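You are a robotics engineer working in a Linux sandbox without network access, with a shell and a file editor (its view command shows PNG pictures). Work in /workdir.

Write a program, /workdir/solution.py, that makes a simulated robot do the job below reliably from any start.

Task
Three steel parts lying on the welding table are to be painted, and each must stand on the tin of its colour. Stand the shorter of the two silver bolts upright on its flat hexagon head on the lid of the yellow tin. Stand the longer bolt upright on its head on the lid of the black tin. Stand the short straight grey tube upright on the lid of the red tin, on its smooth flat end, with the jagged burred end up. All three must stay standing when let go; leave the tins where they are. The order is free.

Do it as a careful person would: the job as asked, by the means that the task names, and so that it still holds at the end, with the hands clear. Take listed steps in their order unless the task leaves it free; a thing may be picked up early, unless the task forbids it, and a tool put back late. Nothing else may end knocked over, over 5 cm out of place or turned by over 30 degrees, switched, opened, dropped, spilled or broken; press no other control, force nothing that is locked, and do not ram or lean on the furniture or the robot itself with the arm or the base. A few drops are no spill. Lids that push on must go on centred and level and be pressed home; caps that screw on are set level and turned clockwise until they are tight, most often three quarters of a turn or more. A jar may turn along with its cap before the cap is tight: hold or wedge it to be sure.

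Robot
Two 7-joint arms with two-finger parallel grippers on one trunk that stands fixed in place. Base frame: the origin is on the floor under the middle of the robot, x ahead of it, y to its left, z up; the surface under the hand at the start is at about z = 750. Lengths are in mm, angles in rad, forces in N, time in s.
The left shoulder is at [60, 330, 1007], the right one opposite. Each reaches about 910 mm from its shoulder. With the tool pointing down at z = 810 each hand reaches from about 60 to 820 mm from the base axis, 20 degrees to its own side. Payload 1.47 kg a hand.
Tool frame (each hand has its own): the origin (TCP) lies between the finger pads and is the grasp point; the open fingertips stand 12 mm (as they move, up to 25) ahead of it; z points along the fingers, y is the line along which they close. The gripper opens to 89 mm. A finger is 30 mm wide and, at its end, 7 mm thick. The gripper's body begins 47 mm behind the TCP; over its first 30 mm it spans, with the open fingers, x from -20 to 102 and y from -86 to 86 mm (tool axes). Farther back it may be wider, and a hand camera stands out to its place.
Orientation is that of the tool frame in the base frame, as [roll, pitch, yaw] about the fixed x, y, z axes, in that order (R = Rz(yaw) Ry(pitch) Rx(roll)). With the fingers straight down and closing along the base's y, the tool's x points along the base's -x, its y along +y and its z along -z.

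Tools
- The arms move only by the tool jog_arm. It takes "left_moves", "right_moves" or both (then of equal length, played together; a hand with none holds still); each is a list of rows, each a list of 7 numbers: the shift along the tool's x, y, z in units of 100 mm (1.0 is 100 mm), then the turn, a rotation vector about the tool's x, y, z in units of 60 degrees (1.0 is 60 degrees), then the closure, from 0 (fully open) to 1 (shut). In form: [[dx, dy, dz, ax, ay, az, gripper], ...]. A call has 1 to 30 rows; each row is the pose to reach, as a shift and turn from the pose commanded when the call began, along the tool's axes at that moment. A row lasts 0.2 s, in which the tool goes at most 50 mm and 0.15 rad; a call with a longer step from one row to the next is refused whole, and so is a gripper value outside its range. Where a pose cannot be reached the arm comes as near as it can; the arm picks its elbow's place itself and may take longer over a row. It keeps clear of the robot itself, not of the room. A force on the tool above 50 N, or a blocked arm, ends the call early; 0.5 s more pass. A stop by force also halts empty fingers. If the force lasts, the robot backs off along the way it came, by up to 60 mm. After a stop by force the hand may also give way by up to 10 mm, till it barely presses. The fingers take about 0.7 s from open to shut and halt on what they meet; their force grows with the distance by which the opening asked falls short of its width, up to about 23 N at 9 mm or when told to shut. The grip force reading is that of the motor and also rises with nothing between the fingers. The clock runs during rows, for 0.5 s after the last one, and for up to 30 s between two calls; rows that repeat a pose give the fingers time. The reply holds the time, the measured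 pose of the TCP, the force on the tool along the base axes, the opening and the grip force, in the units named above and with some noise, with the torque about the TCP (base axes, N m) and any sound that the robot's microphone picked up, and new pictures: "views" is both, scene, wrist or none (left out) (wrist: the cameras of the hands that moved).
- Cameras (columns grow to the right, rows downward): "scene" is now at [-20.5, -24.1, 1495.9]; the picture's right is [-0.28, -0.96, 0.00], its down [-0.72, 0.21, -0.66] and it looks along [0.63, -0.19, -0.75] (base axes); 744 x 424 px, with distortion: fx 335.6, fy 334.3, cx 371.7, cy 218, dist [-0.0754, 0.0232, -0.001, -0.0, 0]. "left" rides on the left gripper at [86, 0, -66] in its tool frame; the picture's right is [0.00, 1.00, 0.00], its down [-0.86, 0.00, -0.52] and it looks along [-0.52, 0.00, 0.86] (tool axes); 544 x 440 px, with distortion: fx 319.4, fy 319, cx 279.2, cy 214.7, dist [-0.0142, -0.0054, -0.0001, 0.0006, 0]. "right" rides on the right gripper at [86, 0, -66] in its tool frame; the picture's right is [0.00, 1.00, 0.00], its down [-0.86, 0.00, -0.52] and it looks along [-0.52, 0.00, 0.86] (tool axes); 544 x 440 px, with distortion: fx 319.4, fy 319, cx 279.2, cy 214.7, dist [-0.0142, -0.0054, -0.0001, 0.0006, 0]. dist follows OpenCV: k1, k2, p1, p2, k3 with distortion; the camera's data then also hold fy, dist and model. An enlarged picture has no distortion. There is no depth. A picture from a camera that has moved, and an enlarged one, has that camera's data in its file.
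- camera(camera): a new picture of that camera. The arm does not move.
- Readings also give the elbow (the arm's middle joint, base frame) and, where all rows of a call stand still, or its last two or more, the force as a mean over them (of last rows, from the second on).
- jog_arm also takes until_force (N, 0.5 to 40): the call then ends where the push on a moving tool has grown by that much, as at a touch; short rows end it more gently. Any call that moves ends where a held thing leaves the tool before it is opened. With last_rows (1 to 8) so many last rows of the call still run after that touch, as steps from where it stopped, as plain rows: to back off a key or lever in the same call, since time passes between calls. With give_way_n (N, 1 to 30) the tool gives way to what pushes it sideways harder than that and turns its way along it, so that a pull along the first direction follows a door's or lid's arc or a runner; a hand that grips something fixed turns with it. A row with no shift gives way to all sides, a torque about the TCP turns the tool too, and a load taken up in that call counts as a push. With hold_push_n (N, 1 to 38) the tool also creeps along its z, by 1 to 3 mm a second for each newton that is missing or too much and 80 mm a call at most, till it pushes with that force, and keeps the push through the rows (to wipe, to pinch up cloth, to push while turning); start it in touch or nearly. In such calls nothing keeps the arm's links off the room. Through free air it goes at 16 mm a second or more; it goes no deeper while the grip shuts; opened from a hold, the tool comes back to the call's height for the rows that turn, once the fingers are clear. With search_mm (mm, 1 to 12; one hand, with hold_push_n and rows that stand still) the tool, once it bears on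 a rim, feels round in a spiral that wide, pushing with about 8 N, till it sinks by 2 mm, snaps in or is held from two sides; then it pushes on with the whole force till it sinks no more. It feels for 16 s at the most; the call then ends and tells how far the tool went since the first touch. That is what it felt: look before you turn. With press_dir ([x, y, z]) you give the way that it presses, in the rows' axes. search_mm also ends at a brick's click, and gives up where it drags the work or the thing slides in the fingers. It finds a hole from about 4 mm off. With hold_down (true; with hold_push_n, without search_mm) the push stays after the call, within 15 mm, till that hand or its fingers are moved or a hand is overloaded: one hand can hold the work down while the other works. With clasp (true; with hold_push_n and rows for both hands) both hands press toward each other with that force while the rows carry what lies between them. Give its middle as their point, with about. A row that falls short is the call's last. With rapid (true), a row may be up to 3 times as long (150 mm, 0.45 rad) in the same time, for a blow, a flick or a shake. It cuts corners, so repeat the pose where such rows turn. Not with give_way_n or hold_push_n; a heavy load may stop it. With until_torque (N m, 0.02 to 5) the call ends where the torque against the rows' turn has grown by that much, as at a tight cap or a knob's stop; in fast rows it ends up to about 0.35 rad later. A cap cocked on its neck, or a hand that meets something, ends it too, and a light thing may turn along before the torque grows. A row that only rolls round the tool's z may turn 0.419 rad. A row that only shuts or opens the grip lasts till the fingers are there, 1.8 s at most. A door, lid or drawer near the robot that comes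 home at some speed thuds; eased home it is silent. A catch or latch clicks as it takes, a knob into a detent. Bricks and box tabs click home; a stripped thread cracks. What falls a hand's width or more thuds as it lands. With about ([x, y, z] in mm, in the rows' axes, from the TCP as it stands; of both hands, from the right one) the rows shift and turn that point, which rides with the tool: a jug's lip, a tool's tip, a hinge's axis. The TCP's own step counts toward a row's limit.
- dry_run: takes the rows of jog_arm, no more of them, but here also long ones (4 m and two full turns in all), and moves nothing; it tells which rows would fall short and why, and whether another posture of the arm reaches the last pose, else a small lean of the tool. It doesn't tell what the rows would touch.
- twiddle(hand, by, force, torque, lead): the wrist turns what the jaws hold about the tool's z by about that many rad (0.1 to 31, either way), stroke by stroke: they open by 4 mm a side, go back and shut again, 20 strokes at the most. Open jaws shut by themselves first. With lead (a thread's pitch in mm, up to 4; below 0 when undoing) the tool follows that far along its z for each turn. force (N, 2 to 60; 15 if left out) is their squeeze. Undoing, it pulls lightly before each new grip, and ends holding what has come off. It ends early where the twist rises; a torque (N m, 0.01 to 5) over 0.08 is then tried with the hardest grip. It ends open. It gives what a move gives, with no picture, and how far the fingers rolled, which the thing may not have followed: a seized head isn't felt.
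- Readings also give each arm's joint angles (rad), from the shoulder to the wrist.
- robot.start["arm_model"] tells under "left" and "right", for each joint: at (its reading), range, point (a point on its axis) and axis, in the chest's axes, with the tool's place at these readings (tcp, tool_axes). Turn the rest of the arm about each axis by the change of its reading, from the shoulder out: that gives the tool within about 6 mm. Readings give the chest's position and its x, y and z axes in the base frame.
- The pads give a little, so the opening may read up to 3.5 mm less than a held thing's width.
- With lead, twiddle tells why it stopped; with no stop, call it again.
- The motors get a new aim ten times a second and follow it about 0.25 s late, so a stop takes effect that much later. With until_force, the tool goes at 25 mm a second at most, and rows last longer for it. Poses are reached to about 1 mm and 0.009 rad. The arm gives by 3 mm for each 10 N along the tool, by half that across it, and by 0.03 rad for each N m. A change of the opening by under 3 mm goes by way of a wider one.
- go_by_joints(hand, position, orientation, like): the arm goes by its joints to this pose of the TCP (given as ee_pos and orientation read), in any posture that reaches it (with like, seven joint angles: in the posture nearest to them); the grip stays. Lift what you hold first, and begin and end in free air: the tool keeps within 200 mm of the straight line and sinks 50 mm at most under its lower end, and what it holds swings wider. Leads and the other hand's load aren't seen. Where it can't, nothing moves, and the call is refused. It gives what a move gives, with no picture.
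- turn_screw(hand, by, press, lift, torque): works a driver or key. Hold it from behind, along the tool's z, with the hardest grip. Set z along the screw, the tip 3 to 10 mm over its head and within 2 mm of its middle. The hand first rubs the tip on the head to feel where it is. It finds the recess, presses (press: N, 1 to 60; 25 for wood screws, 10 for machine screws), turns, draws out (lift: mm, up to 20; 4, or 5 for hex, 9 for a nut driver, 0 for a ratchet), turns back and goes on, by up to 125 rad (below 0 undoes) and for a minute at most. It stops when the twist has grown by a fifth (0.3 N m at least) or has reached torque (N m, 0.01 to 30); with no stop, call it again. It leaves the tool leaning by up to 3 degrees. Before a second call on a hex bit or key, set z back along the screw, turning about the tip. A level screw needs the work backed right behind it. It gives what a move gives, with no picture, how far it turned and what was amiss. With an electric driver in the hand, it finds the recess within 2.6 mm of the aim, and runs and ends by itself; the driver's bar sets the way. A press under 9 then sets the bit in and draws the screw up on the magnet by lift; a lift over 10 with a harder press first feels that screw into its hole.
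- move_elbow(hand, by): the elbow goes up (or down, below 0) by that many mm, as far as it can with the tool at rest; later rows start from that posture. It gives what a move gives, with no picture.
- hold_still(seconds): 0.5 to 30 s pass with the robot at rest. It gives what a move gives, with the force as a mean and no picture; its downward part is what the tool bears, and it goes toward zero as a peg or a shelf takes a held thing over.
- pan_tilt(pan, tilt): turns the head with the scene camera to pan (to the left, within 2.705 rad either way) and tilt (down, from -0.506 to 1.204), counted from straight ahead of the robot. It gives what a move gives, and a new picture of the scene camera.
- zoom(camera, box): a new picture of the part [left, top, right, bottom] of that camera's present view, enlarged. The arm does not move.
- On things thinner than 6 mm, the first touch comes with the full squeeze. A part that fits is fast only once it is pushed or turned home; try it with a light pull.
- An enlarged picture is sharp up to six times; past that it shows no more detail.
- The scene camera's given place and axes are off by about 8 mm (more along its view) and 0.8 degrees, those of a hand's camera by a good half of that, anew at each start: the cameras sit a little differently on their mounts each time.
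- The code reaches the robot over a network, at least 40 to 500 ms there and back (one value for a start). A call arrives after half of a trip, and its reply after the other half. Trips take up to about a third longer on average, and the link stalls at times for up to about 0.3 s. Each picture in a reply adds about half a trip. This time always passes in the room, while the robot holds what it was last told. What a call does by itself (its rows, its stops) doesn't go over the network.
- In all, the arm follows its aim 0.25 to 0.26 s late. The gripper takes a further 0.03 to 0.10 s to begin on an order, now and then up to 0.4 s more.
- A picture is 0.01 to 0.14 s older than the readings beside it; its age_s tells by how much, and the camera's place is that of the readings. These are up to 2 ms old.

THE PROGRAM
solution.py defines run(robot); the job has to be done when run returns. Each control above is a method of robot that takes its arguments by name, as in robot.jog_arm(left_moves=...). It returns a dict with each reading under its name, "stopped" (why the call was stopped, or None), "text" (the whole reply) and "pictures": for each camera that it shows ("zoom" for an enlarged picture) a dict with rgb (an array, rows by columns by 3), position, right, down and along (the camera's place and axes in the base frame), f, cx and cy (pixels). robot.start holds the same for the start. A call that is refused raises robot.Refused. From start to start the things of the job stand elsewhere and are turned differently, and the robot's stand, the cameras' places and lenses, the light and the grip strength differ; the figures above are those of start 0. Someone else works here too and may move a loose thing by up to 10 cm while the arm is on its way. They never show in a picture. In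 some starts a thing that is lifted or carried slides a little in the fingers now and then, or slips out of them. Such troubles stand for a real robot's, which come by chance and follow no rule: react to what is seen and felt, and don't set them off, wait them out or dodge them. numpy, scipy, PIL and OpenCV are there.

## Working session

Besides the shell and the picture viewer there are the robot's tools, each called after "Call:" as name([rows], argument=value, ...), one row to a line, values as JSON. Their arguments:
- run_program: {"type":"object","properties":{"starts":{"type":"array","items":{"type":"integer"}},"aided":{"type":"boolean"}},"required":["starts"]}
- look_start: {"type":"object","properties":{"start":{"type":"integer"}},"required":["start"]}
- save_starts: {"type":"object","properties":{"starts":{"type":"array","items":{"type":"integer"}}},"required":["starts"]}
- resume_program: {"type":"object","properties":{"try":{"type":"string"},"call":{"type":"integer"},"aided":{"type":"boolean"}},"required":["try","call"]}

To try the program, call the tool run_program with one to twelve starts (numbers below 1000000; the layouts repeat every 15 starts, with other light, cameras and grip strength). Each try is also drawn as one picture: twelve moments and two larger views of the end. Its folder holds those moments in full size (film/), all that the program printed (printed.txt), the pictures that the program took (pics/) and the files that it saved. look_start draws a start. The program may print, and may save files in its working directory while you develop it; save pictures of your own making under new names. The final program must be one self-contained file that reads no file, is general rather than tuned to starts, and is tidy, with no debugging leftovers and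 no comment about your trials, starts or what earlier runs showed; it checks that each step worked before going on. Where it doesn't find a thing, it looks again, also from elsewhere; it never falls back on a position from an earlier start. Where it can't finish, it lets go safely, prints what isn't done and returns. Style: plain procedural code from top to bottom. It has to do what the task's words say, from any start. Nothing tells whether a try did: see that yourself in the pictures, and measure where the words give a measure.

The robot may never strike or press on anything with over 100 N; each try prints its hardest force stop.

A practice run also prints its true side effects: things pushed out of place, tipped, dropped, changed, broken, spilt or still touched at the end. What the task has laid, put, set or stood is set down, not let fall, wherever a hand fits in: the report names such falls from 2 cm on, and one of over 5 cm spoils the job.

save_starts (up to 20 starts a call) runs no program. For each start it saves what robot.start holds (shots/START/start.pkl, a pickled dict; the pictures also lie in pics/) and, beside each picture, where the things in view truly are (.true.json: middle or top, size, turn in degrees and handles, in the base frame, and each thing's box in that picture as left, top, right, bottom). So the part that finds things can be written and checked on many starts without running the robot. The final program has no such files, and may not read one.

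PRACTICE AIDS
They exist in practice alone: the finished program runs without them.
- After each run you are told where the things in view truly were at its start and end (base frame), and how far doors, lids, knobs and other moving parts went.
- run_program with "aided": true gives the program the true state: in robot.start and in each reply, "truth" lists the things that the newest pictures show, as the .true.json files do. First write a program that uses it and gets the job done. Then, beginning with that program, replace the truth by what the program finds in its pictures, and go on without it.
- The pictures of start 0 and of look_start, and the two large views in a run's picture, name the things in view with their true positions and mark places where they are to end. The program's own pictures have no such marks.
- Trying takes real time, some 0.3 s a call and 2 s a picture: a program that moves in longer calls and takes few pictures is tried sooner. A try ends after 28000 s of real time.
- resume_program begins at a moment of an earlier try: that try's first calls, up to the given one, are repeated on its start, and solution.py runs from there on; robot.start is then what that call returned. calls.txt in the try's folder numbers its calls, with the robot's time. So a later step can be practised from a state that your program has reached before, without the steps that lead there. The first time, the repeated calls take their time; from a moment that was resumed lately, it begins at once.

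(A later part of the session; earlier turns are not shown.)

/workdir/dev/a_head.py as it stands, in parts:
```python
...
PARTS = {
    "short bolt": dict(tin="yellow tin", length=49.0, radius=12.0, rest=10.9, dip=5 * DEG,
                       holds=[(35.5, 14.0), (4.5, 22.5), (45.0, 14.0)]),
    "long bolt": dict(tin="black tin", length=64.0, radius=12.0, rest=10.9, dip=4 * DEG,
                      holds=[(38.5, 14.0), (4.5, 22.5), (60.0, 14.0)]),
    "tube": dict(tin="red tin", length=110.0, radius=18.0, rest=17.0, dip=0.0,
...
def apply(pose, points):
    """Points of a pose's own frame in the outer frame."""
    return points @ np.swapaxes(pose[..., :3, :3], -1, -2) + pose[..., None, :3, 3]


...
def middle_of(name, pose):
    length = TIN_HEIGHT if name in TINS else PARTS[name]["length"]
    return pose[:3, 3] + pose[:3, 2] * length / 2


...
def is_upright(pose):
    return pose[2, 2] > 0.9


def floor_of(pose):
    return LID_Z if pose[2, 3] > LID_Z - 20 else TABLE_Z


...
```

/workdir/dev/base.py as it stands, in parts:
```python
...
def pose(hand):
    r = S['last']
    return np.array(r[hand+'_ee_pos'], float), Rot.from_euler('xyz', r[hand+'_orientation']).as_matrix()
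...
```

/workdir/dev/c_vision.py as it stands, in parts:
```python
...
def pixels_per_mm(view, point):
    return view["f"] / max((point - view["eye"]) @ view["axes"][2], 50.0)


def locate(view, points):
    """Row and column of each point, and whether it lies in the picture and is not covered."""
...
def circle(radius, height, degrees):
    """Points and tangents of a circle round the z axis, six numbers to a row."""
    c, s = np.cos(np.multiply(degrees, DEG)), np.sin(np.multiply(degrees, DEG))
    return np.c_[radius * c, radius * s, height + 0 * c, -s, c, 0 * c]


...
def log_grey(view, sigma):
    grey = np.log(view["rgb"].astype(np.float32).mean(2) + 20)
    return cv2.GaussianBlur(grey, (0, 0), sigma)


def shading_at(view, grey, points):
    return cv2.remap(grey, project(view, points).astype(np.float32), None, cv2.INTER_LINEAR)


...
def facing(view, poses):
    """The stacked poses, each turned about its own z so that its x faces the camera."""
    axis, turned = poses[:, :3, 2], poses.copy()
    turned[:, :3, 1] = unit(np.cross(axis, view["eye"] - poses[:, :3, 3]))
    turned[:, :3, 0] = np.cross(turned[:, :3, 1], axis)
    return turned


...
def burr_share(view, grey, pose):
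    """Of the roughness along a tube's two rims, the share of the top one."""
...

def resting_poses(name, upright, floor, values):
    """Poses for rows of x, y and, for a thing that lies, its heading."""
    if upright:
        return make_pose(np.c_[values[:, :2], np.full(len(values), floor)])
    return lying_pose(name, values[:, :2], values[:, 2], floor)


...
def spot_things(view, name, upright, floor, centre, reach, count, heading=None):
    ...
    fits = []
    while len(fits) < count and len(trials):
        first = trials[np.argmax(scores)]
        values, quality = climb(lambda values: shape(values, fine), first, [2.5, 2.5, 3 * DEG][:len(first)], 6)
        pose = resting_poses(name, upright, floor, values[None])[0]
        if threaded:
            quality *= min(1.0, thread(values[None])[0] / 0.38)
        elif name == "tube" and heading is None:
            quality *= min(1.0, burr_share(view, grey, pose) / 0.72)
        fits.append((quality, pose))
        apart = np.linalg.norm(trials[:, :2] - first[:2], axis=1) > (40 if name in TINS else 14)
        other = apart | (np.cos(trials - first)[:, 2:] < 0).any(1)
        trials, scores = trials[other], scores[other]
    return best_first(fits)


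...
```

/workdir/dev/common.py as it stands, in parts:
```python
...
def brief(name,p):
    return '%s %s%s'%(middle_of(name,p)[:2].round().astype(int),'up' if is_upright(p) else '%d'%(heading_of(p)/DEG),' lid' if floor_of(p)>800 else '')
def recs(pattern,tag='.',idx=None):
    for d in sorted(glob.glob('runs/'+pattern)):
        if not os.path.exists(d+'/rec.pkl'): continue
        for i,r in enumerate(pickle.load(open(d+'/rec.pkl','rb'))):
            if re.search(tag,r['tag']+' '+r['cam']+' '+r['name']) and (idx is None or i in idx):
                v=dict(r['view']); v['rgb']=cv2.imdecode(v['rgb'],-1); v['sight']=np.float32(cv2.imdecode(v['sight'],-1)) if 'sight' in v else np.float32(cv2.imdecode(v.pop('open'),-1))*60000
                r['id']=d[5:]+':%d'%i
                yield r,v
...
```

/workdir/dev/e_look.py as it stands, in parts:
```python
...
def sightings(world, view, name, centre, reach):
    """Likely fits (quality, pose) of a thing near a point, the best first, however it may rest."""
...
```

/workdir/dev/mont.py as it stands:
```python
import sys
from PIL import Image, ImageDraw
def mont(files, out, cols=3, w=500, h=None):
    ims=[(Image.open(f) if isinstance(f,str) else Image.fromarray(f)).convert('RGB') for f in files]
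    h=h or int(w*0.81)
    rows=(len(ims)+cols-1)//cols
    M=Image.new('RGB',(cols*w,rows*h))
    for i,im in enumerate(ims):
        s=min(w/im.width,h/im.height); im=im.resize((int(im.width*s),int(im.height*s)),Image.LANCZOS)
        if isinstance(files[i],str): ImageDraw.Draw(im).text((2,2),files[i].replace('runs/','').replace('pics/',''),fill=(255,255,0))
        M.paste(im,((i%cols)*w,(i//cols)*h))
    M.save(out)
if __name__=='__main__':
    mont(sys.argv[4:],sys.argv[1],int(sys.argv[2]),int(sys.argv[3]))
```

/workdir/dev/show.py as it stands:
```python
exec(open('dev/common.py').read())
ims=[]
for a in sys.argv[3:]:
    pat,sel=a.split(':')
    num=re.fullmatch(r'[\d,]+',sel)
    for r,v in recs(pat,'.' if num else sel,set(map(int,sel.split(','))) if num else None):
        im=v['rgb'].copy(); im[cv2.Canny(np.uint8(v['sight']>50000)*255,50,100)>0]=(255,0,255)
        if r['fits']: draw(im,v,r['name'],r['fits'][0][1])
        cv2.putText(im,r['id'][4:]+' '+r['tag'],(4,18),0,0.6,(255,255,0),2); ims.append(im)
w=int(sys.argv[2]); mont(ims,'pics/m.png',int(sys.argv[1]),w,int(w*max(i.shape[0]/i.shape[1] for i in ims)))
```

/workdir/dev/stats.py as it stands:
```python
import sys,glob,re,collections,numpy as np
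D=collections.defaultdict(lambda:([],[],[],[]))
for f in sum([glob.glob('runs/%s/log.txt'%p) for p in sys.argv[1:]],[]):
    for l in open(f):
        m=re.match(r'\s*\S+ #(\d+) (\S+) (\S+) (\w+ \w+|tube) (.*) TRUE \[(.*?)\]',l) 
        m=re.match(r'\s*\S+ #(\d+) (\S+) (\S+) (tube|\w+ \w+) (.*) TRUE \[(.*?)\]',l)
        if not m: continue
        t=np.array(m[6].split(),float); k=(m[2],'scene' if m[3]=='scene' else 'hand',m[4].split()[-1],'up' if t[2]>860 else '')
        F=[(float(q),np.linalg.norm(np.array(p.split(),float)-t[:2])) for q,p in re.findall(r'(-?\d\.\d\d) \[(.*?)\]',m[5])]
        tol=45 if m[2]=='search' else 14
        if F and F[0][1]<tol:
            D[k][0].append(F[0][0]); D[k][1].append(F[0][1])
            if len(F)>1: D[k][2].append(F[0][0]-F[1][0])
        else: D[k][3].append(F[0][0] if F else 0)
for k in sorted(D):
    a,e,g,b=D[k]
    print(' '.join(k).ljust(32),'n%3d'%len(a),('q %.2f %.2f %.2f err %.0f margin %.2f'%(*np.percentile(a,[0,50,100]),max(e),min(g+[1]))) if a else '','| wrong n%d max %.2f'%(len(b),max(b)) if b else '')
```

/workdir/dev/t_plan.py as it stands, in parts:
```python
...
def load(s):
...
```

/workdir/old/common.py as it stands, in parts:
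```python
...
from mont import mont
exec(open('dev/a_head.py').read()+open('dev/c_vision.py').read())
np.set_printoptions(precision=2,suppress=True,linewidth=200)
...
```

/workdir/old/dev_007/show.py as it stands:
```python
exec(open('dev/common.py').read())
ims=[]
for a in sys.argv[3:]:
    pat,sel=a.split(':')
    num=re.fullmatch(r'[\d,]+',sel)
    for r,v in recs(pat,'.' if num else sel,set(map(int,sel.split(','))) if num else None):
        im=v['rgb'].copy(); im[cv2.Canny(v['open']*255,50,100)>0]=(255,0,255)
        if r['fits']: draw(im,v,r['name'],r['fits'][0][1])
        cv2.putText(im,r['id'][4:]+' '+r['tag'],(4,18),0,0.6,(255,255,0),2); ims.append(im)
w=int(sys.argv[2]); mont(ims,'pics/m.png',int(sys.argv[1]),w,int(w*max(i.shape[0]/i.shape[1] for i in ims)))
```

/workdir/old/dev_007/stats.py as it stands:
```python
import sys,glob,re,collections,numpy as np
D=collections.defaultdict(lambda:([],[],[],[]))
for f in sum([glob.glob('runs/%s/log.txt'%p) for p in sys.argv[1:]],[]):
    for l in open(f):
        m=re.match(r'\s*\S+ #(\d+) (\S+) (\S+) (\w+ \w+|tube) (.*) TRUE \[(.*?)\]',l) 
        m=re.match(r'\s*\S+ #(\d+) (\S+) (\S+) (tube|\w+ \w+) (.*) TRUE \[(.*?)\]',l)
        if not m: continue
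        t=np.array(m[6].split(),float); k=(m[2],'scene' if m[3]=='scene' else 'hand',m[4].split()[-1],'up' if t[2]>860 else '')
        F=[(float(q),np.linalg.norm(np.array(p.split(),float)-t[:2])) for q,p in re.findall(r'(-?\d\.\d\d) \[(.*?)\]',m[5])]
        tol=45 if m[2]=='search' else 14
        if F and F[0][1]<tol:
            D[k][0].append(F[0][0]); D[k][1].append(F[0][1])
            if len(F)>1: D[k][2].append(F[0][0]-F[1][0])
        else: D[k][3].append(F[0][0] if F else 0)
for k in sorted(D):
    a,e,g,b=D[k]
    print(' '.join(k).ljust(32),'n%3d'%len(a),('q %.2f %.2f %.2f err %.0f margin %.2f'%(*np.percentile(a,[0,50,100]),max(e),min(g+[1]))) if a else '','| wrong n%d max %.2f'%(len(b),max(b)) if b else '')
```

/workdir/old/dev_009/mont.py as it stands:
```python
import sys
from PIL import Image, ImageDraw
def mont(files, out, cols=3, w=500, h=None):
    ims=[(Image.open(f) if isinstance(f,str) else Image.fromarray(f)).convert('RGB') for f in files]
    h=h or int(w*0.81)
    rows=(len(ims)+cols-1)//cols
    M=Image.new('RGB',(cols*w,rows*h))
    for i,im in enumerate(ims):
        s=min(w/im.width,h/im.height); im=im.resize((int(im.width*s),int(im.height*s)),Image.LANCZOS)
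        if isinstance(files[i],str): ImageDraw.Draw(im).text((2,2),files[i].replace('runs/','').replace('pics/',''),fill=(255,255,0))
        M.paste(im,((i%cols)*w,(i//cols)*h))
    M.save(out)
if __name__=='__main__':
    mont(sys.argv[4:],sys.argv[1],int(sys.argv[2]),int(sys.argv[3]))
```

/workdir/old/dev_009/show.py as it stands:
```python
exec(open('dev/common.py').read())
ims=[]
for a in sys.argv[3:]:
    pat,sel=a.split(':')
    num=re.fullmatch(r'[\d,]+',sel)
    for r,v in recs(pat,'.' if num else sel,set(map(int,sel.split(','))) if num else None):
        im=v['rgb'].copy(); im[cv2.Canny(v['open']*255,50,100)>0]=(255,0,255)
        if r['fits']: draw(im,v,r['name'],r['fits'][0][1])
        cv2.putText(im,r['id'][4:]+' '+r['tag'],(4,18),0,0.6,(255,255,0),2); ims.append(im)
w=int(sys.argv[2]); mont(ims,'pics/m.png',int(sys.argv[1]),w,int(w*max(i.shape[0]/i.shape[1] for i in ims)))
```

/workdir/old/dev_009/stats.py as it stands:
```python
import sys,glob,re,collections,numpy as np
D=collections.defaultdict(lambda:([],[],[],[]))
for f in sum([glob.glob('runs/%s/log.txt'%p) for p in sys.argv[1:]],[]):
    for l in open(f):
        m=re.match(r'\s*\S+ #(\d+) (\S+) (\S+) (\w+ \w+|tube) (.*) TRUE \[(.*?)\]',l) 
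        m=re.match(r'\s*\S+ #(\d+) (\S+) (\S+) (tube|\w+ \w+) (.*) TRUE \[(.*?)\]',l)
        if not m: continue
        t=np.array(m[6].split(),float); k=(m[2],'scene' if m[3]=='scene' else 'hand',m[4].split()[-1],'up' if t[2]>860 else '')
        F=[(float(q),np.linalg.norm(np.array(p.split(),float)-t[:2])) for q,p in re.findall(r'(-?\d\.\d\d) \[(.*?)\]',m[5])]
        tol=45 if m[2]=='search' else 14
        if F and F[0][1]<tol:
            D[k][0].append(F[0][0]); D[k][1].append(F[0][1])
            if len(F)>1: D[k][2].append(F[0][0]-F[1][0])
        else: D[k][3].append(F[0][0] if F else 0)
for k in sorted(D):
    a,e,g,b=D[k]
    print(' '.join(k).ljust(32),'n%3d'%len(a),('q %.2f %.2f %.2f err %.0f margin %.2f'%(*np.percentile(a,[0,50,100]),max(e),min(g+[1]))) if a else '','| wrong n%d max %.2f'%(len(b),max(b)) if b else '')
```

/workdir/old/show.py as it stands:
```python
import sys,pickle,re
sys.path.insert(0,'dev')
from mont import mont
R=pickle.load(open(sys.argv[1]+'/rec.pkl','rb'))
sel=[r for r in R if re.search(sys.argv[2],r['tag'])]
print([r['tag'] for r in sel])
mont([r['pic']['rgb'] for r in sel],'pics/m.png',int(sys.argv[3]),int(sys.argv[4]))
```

```bash
cd /workdir; cat > /tmp/a.py <<'E'
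import pickle,numpy as np,collections
np.set_printoptions(precision=2,suppress=True,linewidth=200,legacy='1.25')
R=pickle.load(open('/tmp/tube.pkl','rb'))
D=collections.defaultdict(list)
for r in R:
    if r[0]=='near': continue
    q=r[5]*min(1,min(r[6:9])/0.5)
    D[r[0],'scene' if r[2] else 'hand','up' if r[3] else 'lie'].append((round(q,2),r[4],r[1],np.array(r[5:])))
for k in sorted(D):
    print(k)
    for x in sorted(D[k],key=lambda x:x[0]*(1 if k[0]=='true' else -1))[:7]: print('   ',*x)
E
python3 /tmp/a.py
```

```text
('false', 'hand', 'lie')
    0.47 018_start70:97 inspect [0.47 0.63 0.5  0.6  0.28 0.08 0.03 0.53 0.73 0.77]
    0.43 018_start70:123 inspect [0.43 0.62 0.51 0.63 0.42 0.1  0.05 0.51 0.72 0.76]
    0.43 018_start70:124 inspect [0.43 0.7  0.62 0.56 0.36 0.1  0.12 0.46 0.67 0.83]
    0.41 018_start65:147 inspect [0.41 0.63 0.56 0.62 0.46 0.07 0.12 0.45 0.64 0.6 ]
    0.41 018_start70:137 inspect [0.41 0.7  0.58 0.57 0.33 0.1  0.16 0.48 0.67 0.83]
    0.4 018_start65:84 inspect [0.42 0.48 0.53 0.61 0.31 0.04 0.1  0.48 0.71 0.41]
    0.39 018_start70:131 inspect [0.42 0.62 0.46 0.58 0.35 0.08 0.07 0.51 0.73 0.75]
('false', 'hand', 'up')
    0.25 018_start65:76 inspect [0.32 0.6  0.39 0.56 0.58 0.34 0.31 0.13 0.22 0.71]
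    0.21 018_start65:187 inspect [0.34 0.62 0.31 0.31 0.17 0.05 0.23 0.35 0.62 0.6 ]
    0.2 018_start70:71 inspect [0.31 0.58 0.33 0.39 0.13 0.13 0.33 0.38 0.58 0.71]
    0.19 018_start70:144 inspect [0.32 0.62 0.3  0.34 0.23 0.01 0.33 0.35 0.59 0.45]
    0.19 018_start70:220 inspect [0.27 0.63 0.39 0.36 0.4  0.17 0.3  0.44 0.64 0.75]
    0.18 018_start70:153 inspect [0.35 0.61 0.25 0.48 0.12 0.07 0.35 0.47 0.69 0.67]
    0.17 018_start70:162 inspect [0.28 0.5  0.3  0.38 0.25 0.09 0.17 0.55 0.75 0.61]
('false', 'scene', 'lie')
    0.34 018_start70:210 is_still_there [0.34 0.61 0.54 0.6  0.4  0.21 0.17 0.42 0.61 0.65]
    0.32 008_start45:100 is_still_there [0.55 0.29 0.78 0.76 0.   0.09 0.06 0.15 0.24 0.3 ]
    0.32 013_start49:41 search_head [0.36 0.44 0.58 0.45 0.15 0.08 0.03 0.12 0.19 0.19]
    0.31 018_start70:150 is_still_there [0.31 0.62 0.55 0.56 0.36 0.23 0.17 0.4  0.65 0.65]
    0.31 018_start70:178 is_still_there [0.31 0.6  0.5  0.58 0.39 0.21 0.16 0.41 0.65 0.65]
    0.3 008_start45:126 is_still_there [0.54 0.28 0.83 0.73 0.02 0.12 0.04 0.08 0.17 0.25]
    0.29 018_start70:231 is_still_there [0.29 0.61 0.54 0.57 0.4  0.21 0.2  0.43 0.62 0.65]
('false', 'scene', 'up')
    0.09 018_start70:6 search_head [0.28 0.35 0.16 0.46 0.18 0.11 0.13 0.06 0.14 0.02]
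    0.01 006_start1:16 search [0.3  0.79 0.17 0.02 0.   0.   0.12 0.01 0.09 0.79]
    0.01 018_start70:107 is_still_there [0.29 0.32 0.02 0.66 0.   0.19 0.02 0.07 0.13 0.44]
    0.0 008_start50:62 search_head [0.45 0.47 0.   0.75 0.   0.   0.22 0.02 0.06 0.09]
    0.0 009_start53:62 search_head [0.46 0.43 0.   0.85 0.01 0.04 0.04 0.04 0.11 0.22]
    0.0 009_start54:12 search_head [0.28 0.67 0.   0.21 0.   0.02 0.07 0.23 0.43 0.08]
    0.0 018_start70:122 is_still_there [0.31 0.35 0.   0.66 0.01 0.15 0.02 0.05 0.11 0.52]
('true', 'hand', 'lie')
    0.62 018_start71:86 inspect [0.62 0.67 0.89 0.89 0.53 0.12 0.04 0.46 0.59 0.72]
    0.63 006_start12:36 inspect [0.63 0.56 0.84 0.86 0.41 0.   0.02 0.38 0.54 0.63]
    0.63 008_start45:82 inspect [0.63 0.5  0.84 0.87 0.37 0.   0.   0.47 0.61 0.51]
    0.64 008_start45:56 inspect [0.64 0.62 0.88 0.87 0.48 0.03 0.02 0.52 0.64 0.7 ]
    0.64 008_start45:65 inspect [0.64 0.59 0.86 0.89 0.45 0.01 0.02 0.52 0.66 0.67]
    0.65 007_start38:24 inspect [0.65 0.7  0.75 0.82 0.38 0.   0.02 0.36 0.48 0.68]
    0.65 009_start52:19 inspect [0.65 0.66 0.78 0.87 0.42 0.   0.03 0.35 0.48 0.61]
('true', 'hand', 'up')
    0.57 018_start66:155 inspect [0.57 0.69 0.69 0.86 0.26 0.01 0.6  0.02 0.05 0.57]
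    0.59 009_start52:117 inspect [0.59 0.68 0.52 0.87 0.2  0.01 0.33 0.04 0.07 0.62]
    0.62 018_start63:86 inspect [0.62 0.57 0.81 0.85 0.36 0.02 0.1  0.06 0.1  0.62]
    0.63 008_start50:63 inspect [0.63 0.75 0.62 0.86 0.22 0.01 0.38 0.01 0.02 0.76]
    0.63 009_start58:44 inspect [0.63 0.75 0.71 0.86 0.33 0.01 0.33 0.08 0.15 0.73]
    0.64 008_start51:78 inspect [0.64 0.8  0.59 0.88 0.24 0.02 0.33 0.03 0.07 0.77]
    0.65 009_start53:63 inspect [0.65 0.78 0.62 0.87 0.21 0.01 0.33 0.02 0.04 0.73]
('true', 'scene', 'lie')
    0.0 007_start41:16 search [0.45 0.76 0.   0.56 0.   0.   0.05 0.3  0.51 0.78]
    0.0 008_start56:10 search_head [0.45 0.79 0.   0.51 0.   0.   0.05 0.28 0.47 0.76]
    0.0 009_start49:135 search_head [0.48 0.49 0.   0.87 0.   0.01 0.   0.3  0.51 0.54]
    0.0 009_start58:10 search_head [0.42 0.73 0.   0.46 0.   0.   0.01 0.26 0.45 0.69]
    0.0 018_start71:6 search_head [0.45 0.8  0.   0.52 0.   0.   0.05 0.28 0.46 0.79]
    0.0 018_start73:6 search_head [0.42 0.77 0.   0.43 0.   0.   0.02 0.27 0.46 0.74]
    0.23 018_start66:10 search_head [0.44 0.76 0.81 0.27 0.44 0.   0.14 0.29 0.47 0.76]
('true', 'scene', 'up')
    0.49 007_start34:74 is_still_there [0.57 0.76 0.42 0.91 0.21 0.01 0.47 0.01 0.04 0.73]
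    0.55 008_start55:21 search_head [0.55 0.75 0.67 0.85 0.49 0.07 0.3  0.03 0.09 0.87]
    0.55 009_start52:116 search_head [0.55 0.64 0.64 0.86 0.41 0.04 0.23 0.05 0.15 0.71]
    0.55 010_start54:12 search_head [0.55 0.74 0.54 0.89 0.33 0.05 0.46 0.02 0.08 0.8 ]
    0.55 013_start49:254 is_still_there [0.55 0.62 0.68 0.84 0.34 0.04 0.34 0.02 0.06 0.72]
    0.57 006_start9:99 is_still_there [0.57 0.75 0.67 0.9  0.4  0.06 0.46 0.04 0.1  0.72]
    0.57 009_start58:43 search_head [0.57 0.76 0.64 0.87 0.4  0.01 0.46 0.15 0.27 0.8 ]
```

```bash
cd /workdir; awk '$1>120 && $1<175' runs/018_start63/log.txt | grep -v route | cut -c1-200
```

```text
 121.6    . l jog 5 [752.8, 100.5, 980.7] miss 1.4 0.002 gap 40.1 0.1 F [-0.1, -0.5, 0.9] q [ 0.84  0.56 -0.58  1.68 -0.24  0.26 -2.43]  
 123.9    . l swing 0.01 [380.2, 429.3, 1069.9] miss 0.3 0.005 gap 40.1 0.0 F [-0.2, -0.5, 0.4] q [-0.3  -0.49 -0.    2.21 -0.    1.42 -1.34]  
 123.9 #24 is_still_there scene yellow tin 0.72 [667 -70] up  TRUE [667 -69 800] yaw 92 tilt 0
 123.9 #25 is_still_there scene black tin 0.83 [866  97] up  TRUE [868 100 800] yaw -35 tilt 0
 123.9 #26 is_still_there scene red tin 0.80 [618 164] up; 0.09 [585 140] up  TRUE [616 164 800] yaw -68 tilt 0
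 123.9 #27 is_still_there scene tube 0.68 [465 131] 178; 0.37 [451 132] 177  TRUE [465 130 767] yaw -90 tilt 90
 123.9 #28 search_head scene long bolt 0.62 [828   8] -69; 0.52 [828  10] -67  TRUE [833  11 759] yaw -155 tilt 93
 132.7    . l swing 0.01 [790.3, 22.6, 957.7] miss 0.9 0.003 gap 40.1 0.1 F [0.5, -0.1, -0.2] q [ 0.41  0.82 -0.01  1.08 -0.04  0.7   0.08]  
 135.0    . l fingers [790.4, 21.3, 957.9]  gap 88.8 0.1 F [-0.4, 0.3, -0.3] q [ 0.41  0.83 -0.01  1.07 -0.04  0.7   0.08]  
 135.0 #29 inspect left long bolt 0.68 [833  12] -65; 0.46 [832  10] 109  TRUE [833  11 759] yaw -155 tilt 93
 138.5    . l swing 0.01 [379.8, 429.6, 1070.0] miss 0.5 0.002 gap 88.8 0.1 F [-0.3, -0.1, -0.4] q [-0.29 -0.49 -0.01  2.21 -0.    1.42  0.05]  
 138.5 #30 is_still_there scene short bolt 0.60 [ 551 -190] 0; 0.31 [ 570 -189] 8  TRUE [ 554 -190  759] yaw -90 tilt 95
 138.5 == DRAG long bolt left [833  12] -65 [-45.68  20.34  -0.  ] -10.22393945919555
 147.3    . l fingers [380.2, 429.3, 1070.1]  gap 0.0 22.5 F [0.8, -0.1, 0.0] q [-0.29 -0.49 -0.01  2.21 -0.    1.42  0.05]  
 150.8    . l swing 0.01 [824.2, 18.6, 910.5] miss 1.0 0.003 gap 0.0 22.5 F [0.6, -0.6, -0.9] q [ 0.42  0.99  0.02  0.97 -0.52  0.59  2.35]  
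 155.8    . l jog 22 [824.9, 20.4, 801.9] miss 1.3 0.004 gap 0.0 22.3 F [0.1, 0.4, 0.6] q [ 0.45  1.16 -0.07  0.96 -0.55  0.42  2.44]  
 161.1    . l jog 24 [824.7, 20.2, 787.3] miss 4.1 0.002 gap 0.0 22.7 F [0.1, -0.5, 0.6] q [ 0.45  1.2  -0.08  0.95 -0.55  0.41  2.45] stopped in row 23 (left hand): the force on the tool changed by a
 165.2    . l jog 17 [780.0, 40.2, 787.2] miss 1.0 0.010 gap 0.0 22.7 F [1.0, -0.4, 5.4] q [ 0.53  0.99 -0.21  1.34 -0.62  0.22  2.62]  
 167.0    . l jog 5 [778.4, 40.9, 847.7] miss 4.8 0.010 gap 0.0 22.7 F [-0.4, 0.0, 0.4] q [ 0.51  0.86 -0.15  1.38 -0.58  0.32  2.52]  
 169.7    . l swing 0.01 [379.7, 429.3, 1070.0] miss 0.3 0.004 gap 0.0 22.6 F [0.1, -0.5, -0.3] q [-0.3  -0.49  0.    2.21  0.    1.42  1.44]  
 169.7 #31 is_still_there scene yellow tin 0.72 [667 -70] up  TRUE [667 -69 800] yaw 92 tilt 0
 169.7 #32 is_still_there scene black tin 0.30 [860 136] up  TRUE [858 150 800] yaw -37 tilt 0
 173.5    . l swing 0.03 [711.3, 40.2, 913.3] miss 1.1 0.005 gap 0.0 22.5 F [0.2, 0.7, -0.1] q [ 0.63  0.68  0.03  1.66 -1.81  1.01  2.33]  
```

```bash
cd /workdir; cat > dev/t_tube2.py <<'E'
exec(open('dev/common.py').read())
from multiprocessing import Pool
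cv2.setNumThreads(1)
def work(d):
    out=[]
    for r,v in recs(d,'(inspect|still|search).* tube'):
        t=r['truth'].get('tube')
        for k,(q,p) in enumerate(r['fits'][:4]):
            if q<0.25: continue
            mid=middle_of('tube',p)
            err=np.linalg.norm(mid-t['centre']) if t else 999
            if err<(90 if floor_of(p)>800 else 60) and (k>0 or err>14): continue
            lab='true' if err<60 else 'false'
            grey=log_grey(v,max(0.4,0.5*pixels_per_mm(v,mid)))
            arcs=np.stack([circle(17,z,np.arange(-48,49,4))[:,:3] for z in range(8,101,7)])
            pts=apply(facing(v,p[None])[0],arcs); sh=shading_at(v,grey,pts); vis=locate(v,pts)[2]
            w=vis[1:]&vis[:-1]; w2=w[1:]&w[:-1]
            a=(np.abs(np.diff(sh,axis=0))*w).sum()/max(w.sum(),1)
            b=(np.abs(np.diff(sh,2,axis=0))*w2).sum()/max(w2.sum(),1)
            w3=w[:,2:]&w[:,:-2]; dd=np.diff(sh,axis=0)
            c=(np.abs(dd[:,2:]-dd[:,:-2])*w3).sum()/max(w3.sum(),1)
            rows=(np.abs(dd[:,2:]-dd[:,:-2])*w3).mean(1)
            out.append((lab,r['tag'],r['cam']=='scene',is_upright(p),r['id'],q,a*10,b*10,c*10,np.median(rows)*10))
    return out
ds=[d[5:] for d in sorted(glob.glob('runs/0*')) if d[5:8]>='006']
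with Pool(os.cpu_count()) as P: R=sum(P.map(work,ds),[])
pickle.dump(R,open('/tmp/tube2.pkl','wb'))
import collections; D=collections.defaultdict(list)
for r in R:
    if r[5]>0.35: D[r[0],'scene' if r[2] else 'hand','up' if r[3] else 'lie'].append(r[5:])
for k in sorted(D):
    print(k,len(D[k])); print(np.percentile(D[k],[0,5,50,95,100],axis=0))
E
time python3 dev/t_tube2.py
```

```text
('false', 'hand', 'lie') 454
[[0.35 0.12 0.14 0.07 0.07]
 [0.36 0.39 0.35 0.33 0.19]
 [0.4  1.26 1.77 1.28 1.21]
 [0.46 1.87 2.88 2.43 2.39]
 [0.48 2.5  3.6  2.91 3.11]]
('false', 'scene', 'lie') 115
[[0.35 0.04 0.06 0.05 0.  ]
 [0.35 0.13 0.18 0.13 0.03]
 [0.37 1.07 1.44 0.81 0.37]
 [0.43 1.63 2.31 1.57 1.56]
 [0.46 2.45 4.4  4.18 1.69]]
('false', 'scene', 'up') 2
[[0.45 0.05 0.08 0.06 0.05]
 [0.45 0.05 0.08 0.06 0.05]
 [0.45 0.06 0.08 0.06 0.06]
 [0.46 0.06 0.08 0.06 0.06]
 [0.46 0.06 0.08 0.06 0.06]]
('true', 'hand', 'lie') 84
[[0.62 0.08 0.1  0.08 0.08]
 [0.64 0.09 0.11 0.09 0.09]
 [0.7  0.11 0.15 0.12 0.12]
 [0.75 0.19 0.22 0.17 0.17]
 [0.79 0.33 0.33 0.28 0.26]]
('true', 'hand', 'up') 13
[[0.57 0.08 0.07 0.04 0.04]
 [0.58 0.08 0.07 0.04 0.04]
 [0.65 0.1  0.08 0.05 0.05]
 [0.69 0.13 0.1  0.06 0.06]
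 [0.71 0.14 0.11 0.06 0.06]]
('true', 'scene', 'lie') 308
[[0.42 0.04 0.05 0.04 0.04]
 [0.58 0.04 0.05 0.04 0.04]
 [0.68 0.06 0.08 0.06 0.06]
 [0.72 0.12 0.13 0.1  0.1 ]
 [0.76 0.31 0.26 0.22 0.21]]
('true', 'scene', 'up') 115
[[0.55 0.05 0.06 0.04 0.04]
 [0.57 0.07 0.08 0.04 0.04]
 [0.64 0.08 0.09 0.05 0.05]
 [0.69 0.13 0.14 0.07 0.06]
 [0.7  0.16 0.17 0.08 0.07]]
real	0m11.171s
user	0m14.122s
sys	0m1.273s
```

```bash
cd /workdir; cat > /tmp/a.py <<'E'
import pickle,numpy as np,collections
np.set_printoptions(precision=2,suppress=True,linewidth=200,legacy='1.25')
R=pickle.load(open('/tmp/tube2.pkl','rb'))
D=collections.defaultdict(list)
for r in R:
    q=r[5]*min(1,0.35/r[6])
    D[r[0],'scene' if r[2] else 'hand','up' if r[3] else 'lie'].append((round(q,2),r[4],r[1],np.array(r[5:])))
for k in sorted(D):
    print(k)
    for x in sorted(D[k],key=lambda x:x[0]*(1 if k[0]=='true' else -1))[:12 if k[0]=='false' else 2]: print('   ',*x)
E
python3 /tmp/a.py
```

```text
('false', 'hand', 'lie')
    0.41 009_start54:144 inspect [0.41 0.12 0.18 0.12 0.11]
    0.4 018_start70:194 inspect [0.4  0.29 0.18 0.2  0.17]
    0.39 018_start65:130 inspect [0.39 0.33 0.31 0.29 0.18]
    0.39 018_start65:202 inspect [0.39 0.12 0.14 0.07 0.07]
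    0.39 018_start70:212 inspect [0.39 0.29 0.21 0.22 0.2 ]
    0.38 018_start70:78 inspect [0.38 0.24 0.24 0.2  0.13]
    0.38 018_start70:86 inspect [0.38 0.12 0.16 0.07 0.07]
    0.38 018_start70:197 inspect [0.38 0.29 0.27 0.19 0.18]
    0.37 018_start65:91 inspect [0.37 0.35 0.35 0.3  0.17]
    0.37 018_start65:136 inspect [0.38 0.36 0.35 0.31 0.18]
    0.37 018_start65:169 inspect [0.37 0.36 0.38 0.31 0.16]
    0.37 018_start70:59 inspect [0.37 0.12 0.16 0.08 0.08]
('false', 'hand', 'up')
    0.34 018_start65:187 inspect [0.34 0.31 0.27 0.44 0.38]
    0.32 018_start65:76 inspect [0.32 0.12 0.07 0.17 0.16]
    0.32 018_start70:71 inspect [0.32 0.05 0.02 0.06 0.03]
    0.31 018_start65:220 inspect [0.31 0.2  0.11 0.22 0.18]
    0.31 018_start70:71 inspect [0.31 0.29 0.18 0.4  0.35]
    0.3 018_start70:64 inspect [0.3  0.32 0.15 0.34 0.22]
    0.28 018_start62:97 inspect [0.28 0.12 0.1  0.15 0.07]
    0.28 018_start70:53 inspect [0.28 0.35 0.41 0.3  0.21]
    0.27 011_start7:37 inspect [0.27 0.23 0.24 0.24 0.09]
    0.27 018_start65:194 inspect [0.27 0.09 0.04 0.15 0.14]
    0.27 018_start70:25 inspect [0.27 0.33 0.16 0.5  0.47]
    0.27 018_start70:219 inspect [0.27 0.11 0.09 0.1  0.08]
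('false', 'scene', 'lie')
    0.45 009_start58:43 search_head [0.45 0.04 0.06 0.05 0.04]
    0.44 008_start46:121 search_head [0.44 0.13 0.15 0.18 0.07]
    0.43 008_start50:62 search_head [0.43 0.34 0.35 0.22 0.16]
    0.42 009_start52:116 search_head [0.42 0.08 0.09 0.07 0.06]
    0.42 009_start53:62 search_head [0.42 0.06 0.09 0.09 0.06]
    0.42 013_start49:44 search_head [0.42 0.29 0.35 0.28 0.07]
    0.39 018_start70:107 is_still_there [0.39 0.33 0.33 0.29 0.15]
    0.39 018_start70:136 is_still_there [0.39 0.34 0.34 0.31 0.16]
    0.38 011_start0:22 search_head [0.38 0.11 0.17 0.11 0.08]
    0.38 018_start70:122 is_still_there [0.38 0.33 0.34 0.27 0.16]
    0.37 006_start12:16 search [0.39 0.37 0.52 0.41 0.31]
    0.37 008_start46:95 search_head [0.37 0.3  0.54 0.25 0.07]
('false', 'scene', 'up')
    0.46 009_start53:62 search_head [0.46 0.05 0.08 0.06 0.05]
    0.45 008_start50:62 search_head [0.45 0.06 0.08 0.06 0.06]
    0.3 006_start1:16 search [0.3  0.06 0.09 0.09 0.02]
    0.28 009_start54:12 search_head [0.28 0.16 0.25 0.26 0.  ]
    0.28 018_start70:6 search_head [0.28 0.26 0.33 0.12 0.09]
    0.1 018_start70:122 is_still_there [0.31 1.08 1.29 0.37 0.23]
    0.1 018_start70:136 is_still_there [0.3  1.07 1.27 0.35 0.22]
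    0.09 018_start70:107 is_still_there [0.29 1.1  1.41 0.37 0.23]
('true', 'hand', 'lie')
    0.62 018_start71:86 inspect [0.62 0.17 0.15 0.13 0.13]
    0.63 006_start12:36 inspect [0.63 0.14 0.12 0.11 0.1 ]
('true', 'hand', 'up')
    0.57 018_start66:155 inspect [0.57 0.08 0.07 0.05 0.05]
    0.59 009_start52:117 inspect [0.59 0.11 0.1  0.06 0.06]
('true', 'scene', 'lie')
    0.42 009_start58:10 search_head [0.42 0.07 0.08 0.07 0.06]
    0.42 018_start73:6 search_head [0.42 0.06 0.07 0.05 0.04]
('true', 'scene', 'up')
    0.55 008_start55:21 search_head [0.55 0.13 0.11 0.06 0.06]
    0.55 009_start52:116 search_head [0.55 0.14 0.16 0.06 0.06]/tmp/a.py:6: RuntimeWarning: divide by zero encountered in scalar divide
  q=r[5]*min(1,0.35/r[6])
```

```bash
cd /workdir; python3 - <<'E'
import re
p='dev/c_vision.py'; s=open(p).read()
s=s.replace('''def resting_poses(''','''def unevenness(view, grey, pose):
    """How much the shading changes along a tube's wall, which is smooth."""
    arcs = np.stack([circle(17, z, np.arange(-48, 49, 4))[:, :3] for z in range(8, 101, 7)])
    points = apply(facing(view, pose[None])[0], arcs)
    visible = locate(view, points)[2]
    changes = np.abs(np.diff(shading_at(view, grey, points), axis=0))[visible[1:] & visible[:-1]]
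    return changes.sum() / max(len(changes), 1)


def resting_poses(''')
s=s.replace('''            quality *= min(1.0, burr_share(view, grey, pose) / 0.72)
''','''            quality *= min(1.0, burr_share(view, grey, pose) / 0.72) / max(1.0, unevenness(view, grey, pose) / 0.033)
''')
open(p,'w').write(s)
E
cat > dev/t_false.py <<'E'
exec(open('dev/common.py').read())
from multiprocessing import Pool
cv2.setNumThreads(1)
LIKELY=0
def work(d):
    out=[]
    for r,v in recs(d,'(inspect|still).* tube'):
        t=r['truth'].get('tube')
        if t and np.linalg.norm(r['centre']-t['centre'][:2])<100: continue
        for m in PARTS:
            f=sightings(dict(poses=r['poses']),v,m,r['centre'],r['reach']+30)
            if f: out.append((m,r['cam']=='scene',round(f[0][0],2),r['id'],brief(m,f[0][1])))
    return out
with Pool(2) as P: R=sum(P.map(work,['018_start65','018_start70']),[])
for m in PARTS:
    for c in (0,1): print(m,c,len([r for r in R if r[:2]==(m,c)]),sorted([r[2:] for r in R if r[:2]==(m,c)],reverse=True)[:5])
E
time python3 dev/t_false.py
```

```text
short bolt 0 189 [(0.32, '018_start70:199', '[1005  218] -164'), (0.29, '018_start70:216', '[980 206] 37'), (0.28, '018_start70:20', '[762 361] -179'), (0.26, '018_start65:84', '[856 341] 108'), (0.25, '018_start70:58', '[766 363] 22')]
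short bolt 1 26 [(0.18, '018_start65:88', '[774 367] -72'), (0.18, '018_start65:179', '[781 351] 113'), (0.17, '018_start65:75', '[852 347] -150'), (0.17, '018_start65:62', '[781 349] 106'), (0.16, '018_start65:219', '[779 338] 107')]
long bolt 0 189 [(0.39, '018_start70:156', '[975 202] 27'), (0.33, '018_start70:198', '[975 201] 27'), (0.3, '018_start70:166', '[983 206] 26'), (0.3, '018_start70:163', '[981 205] 27'), (0.29, '018_start65:220', '[871 359] 21')]
long bolt 1 26 [(0.14, '018_start70:122', '[969 192] 18'), (0.14, '018_start65:193', '[856 349] -179'), (0.14, '018_start65:153', '[853 354] 177'), (0.14, '018_start65:114', '[756 406] -9'), (0.13, '018_start65:88', '[855 354] 171')]
tube 0 189 [(0.39, '018_start70:212', '[957 226] 21'), (0.39, '018_start65:70', '[823 330] -8'), (0.39, '018_start65:215', '[823 323] -1'), (0.39, '018_start65:202', '[823 323] -1'), (0.39, '018_start65:130', '[828 397] -22')]
tube 1 26 [(0.39, '018_start70:107', '[943 225] 16'), (0.38, '018_start70:231', '[947 216] 20'), (0.38, '018_start70:178', '[946 216] 20'), (0.37, '018_start70:210', '[945 217] 21'), (0.37, '018_start70:192', '[946 216] 20')]
real	3m50.467s
user	6m16.046s
sys	0m13.684s
```

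```bash
cd /workdir; python3 dev/stats.py '01*' '009*' '008*'; grep -h "inspect" runs/01[1-8]*/log.txt runs/009*/log.txt | grep -E "(bolt|tin) 0\.([34]|5[0-2])" | cut -c1-170
```

```text
inspect hand bolt                n215 q 0.30 0.62 0.74 err 12 margin 0.00 | wrong n59 max 0.45
inspect hand bolt up             n 10 q 0.50 0.58 0.65 err 4 margin 0.00 
inspect hand tin                 n 99 q 0.23 0.70 0.81 err 11 margin 0.37 | wrong n5 max 0.18
inspect hand tube                n 65 q 0.62 0.70 0.76 err 4 margin 0.00 | wrong n189 max 0.48
inspect hand tube up             n 11 q 0.57 0.65 0.79 err 3 margin 0.03 
is_still_there scene bolt        n262 q 0.33 0.66 0.76 err 13 margin 0.00 | wrong n5 max 0.66
is_still_there scene bolt up     n257 q 0.39 0.61 0.70 err 11 margin 0.00 
is_still_there scene tin         n926 q 0.39 0.72 0.89 err 12 margin 0.28 | wrong n4 max 0.30
is_still_there scene tube        n166 q 0.65 0.69 0.76 err 9 margin 0.00 | wrong n38 max 0.57
is_still_there scene tube up     n 67 q 0.55 0.64 0.70 err 7 margin 0.00 | wrong n2 max 0.61
refit16 hand tin                 n 70 q 0.37 0.54 0.69 err 5 margin 0.10 | wrong n2 max 0.27
refit18 hand bolt                n182 q 0.35 0.60 0.73 err 13 margin 0.00 | wrong n4 max 0.51
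refit18 hand tube                n 55 q 0.55 0.67 0.76 err 4 margin 0.00 | wrong n26 max 0.50
refit18 hand tube up             n  1 q 0.78 0.78 0.78 err 1 margin 0.17 
refit8 hand bolt                 n174 q 0.33 0.58 0.71 err 10 margin 0.00 | wrong n9 max 0.37
refit8 hand tube                 n 45 q 0.33 0.39 0.71 err 13 margin 0.00 | wrong n17 max 0.43
refit8 hand tube up              n  0  | wrong n1 max 0.43
search_hands hand bolt           n  6 q 0.12 0.36 0.60 err 10 margin 0.01 | wrong n102 max 0.26
search_hands hand tube           n  0  | wrong n2 max 0.38
search_head scene bolt           n200 q 0.14 0.52 0.68 err 13 margin 0.00 | wrong n140 max 0.57
search_head scene bolt up        n  9 q 0.43 0.54 0.61 err 11 margin 0.13 | wrong n4 max 0.17
search_head scene tin            n 79 q 0.30 0.65 0.84 err 13 margin 0.15 | wrong n95 max 0.74
search_head scene tube           n 64 q 0.42 0.62 0.73 err 14 margin 0.00 | wrong n23 max 0.40
search_head scene tube up        n 10 q 0.55 0.61 0.70 err 6 margin 0.03 
 637.4 #19 inspect left black tin 0.40 [800 199] up  TRUE [803 201 800] yaw -174 tilt 0
 659.6 #26 inspect right short bolt 0.50 [ 892 -156] up lid; 0.31 [ 903 -161] up lid  TRUE [ 896 -157  874] yaw -104 tilt 0
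  82.3 #15 inspect right long bolt 0.32 [528  -4] -161; 0.29 [522  -5] 0  TRUE [540  -4 759] yaw -90 tilt 94
 195.5 #52 inspect right short bolt 0.48 [873 -87] -173 lid; 0.39 [884 -84] -166 lid  TRUE [872 -87 859] yaw 96 tilt 95
 203.3 #53 inspect left short bolt 0.42 [878 -87] -170 lid; 0.41 [859 -88] 0 lid  TRUE [872 -87 859] yaw 96 tilt 95
 211.7 #54 inspect right short bolt 0.49 [873 -86] -172 lid; 0.34 [860 -85] 2 lid  TRUE [872 -87 859] yaw 96 tilt 95
 622.5 #121 inspect right short bolt 0.52 [ 774 -189] 125 lid; 0.41 [ 765 -176] -52 lid  TRUE [ 773 -187  859] yaw -151 tilt 95
 625.5 #122 inspect right short bolt 0.51 [ 774 -189] 125 lid; 0.39 [ 768 -180] -55 lid  TRUE [ 773 -187  859] yaw -151 tilt 95
 629.9 #123 inspect right short bolt 0.37 [ 773 -188] 121 lid; 0.26 [ 770 -186] -50 lid  TRUE [ 773 -187  859] yaw -151 tilt 95
 108.2 #25 inspect right short bolt 0.42 [494 -71] 161; 0.04 [509 -80] -57  TRUE [497 -69 759] yaw -92 tilt 95
 292.0 #78 inspect right short bolt 0.43 [ 798 -131] 16 lid; 0.40 [ 823 -122] -163 lid  TRUE [ 815 -126  859] yaw 107 tilt 95
 295.2 #79 inspect right short bolt 0.51 [ 812 -126] -163 lid; 0.36 [ 821 -121] -156 lid  TRUE [ 815 -126  859] yaw 107 tilt 95
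 302.9 #80 inspect left short bolt 0.42 [ 805 -128] 7 lid; 0.40 [ 823 -122] -154 lid  TRUE [ 815 -126  859] yaw 107 tilt 95
 507.0 #105 inspect right short bolt 0.45 [571 -66] up; 0.31 [568 -58] up  TRUE [570 -65 774] yaw -60 tilt 0
 443.9 #94 inspect right short bolt 0.51 [ 690 -140] 102 lid; 0.41 [ 688 -139] -70 lid  TRUE [ 687 -140  859] yaw 4 tilt 95
 446.4 #95 inspect right short bolt 0.46 [ 691 -140] 103 lid; 0.31 [ 688 -127] -75 lid  TRUE [ 687 -140  859] yaw 4 tilt 95
  89.4 #17 inspect right long bolt 0.41 [401  60] -3; 0.38 [409  60] 176  TRUE [381  59 759] yaw -90 tilt 93
 215.5 #51 inspect left long bolt 0.40 [886 -62] 56 lid; 0.40 [872 -45] -124 lid  TRUE [795 -20 782] yaw 86 tilt 0
 232.6 #54 inspect right long bolt 0.34 [793 -19] up; 0.33 [793 -19] up  TRUE [795 -20 782] yaw 86 tilt 0
 239.1 #55 inspect left long bolt 0.40 [879 -45] -124 lid; 0.38 [887 -60] -161 lid  TRUE [795 -20 782] yaw 86 tilt 0
 471.1 #100 inspect left long bolt 0.41 [889 -64] 42 lid; 0.37 [878 -50] -135 lid  TRUE [795 -20 782] yaw 86 tilt 0
 506.3 #105 inspect left long bolt 0.35 [793 -18] up; 0.30 [793 -21] up  TRUE [795 -20 782] yaw 86 tilt 0
```

```bash
cd /workdir; python3 dev/show.py 3 600 018_start70:156,199,212,107 018_start65:49,70
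```

```text
(no output)
```

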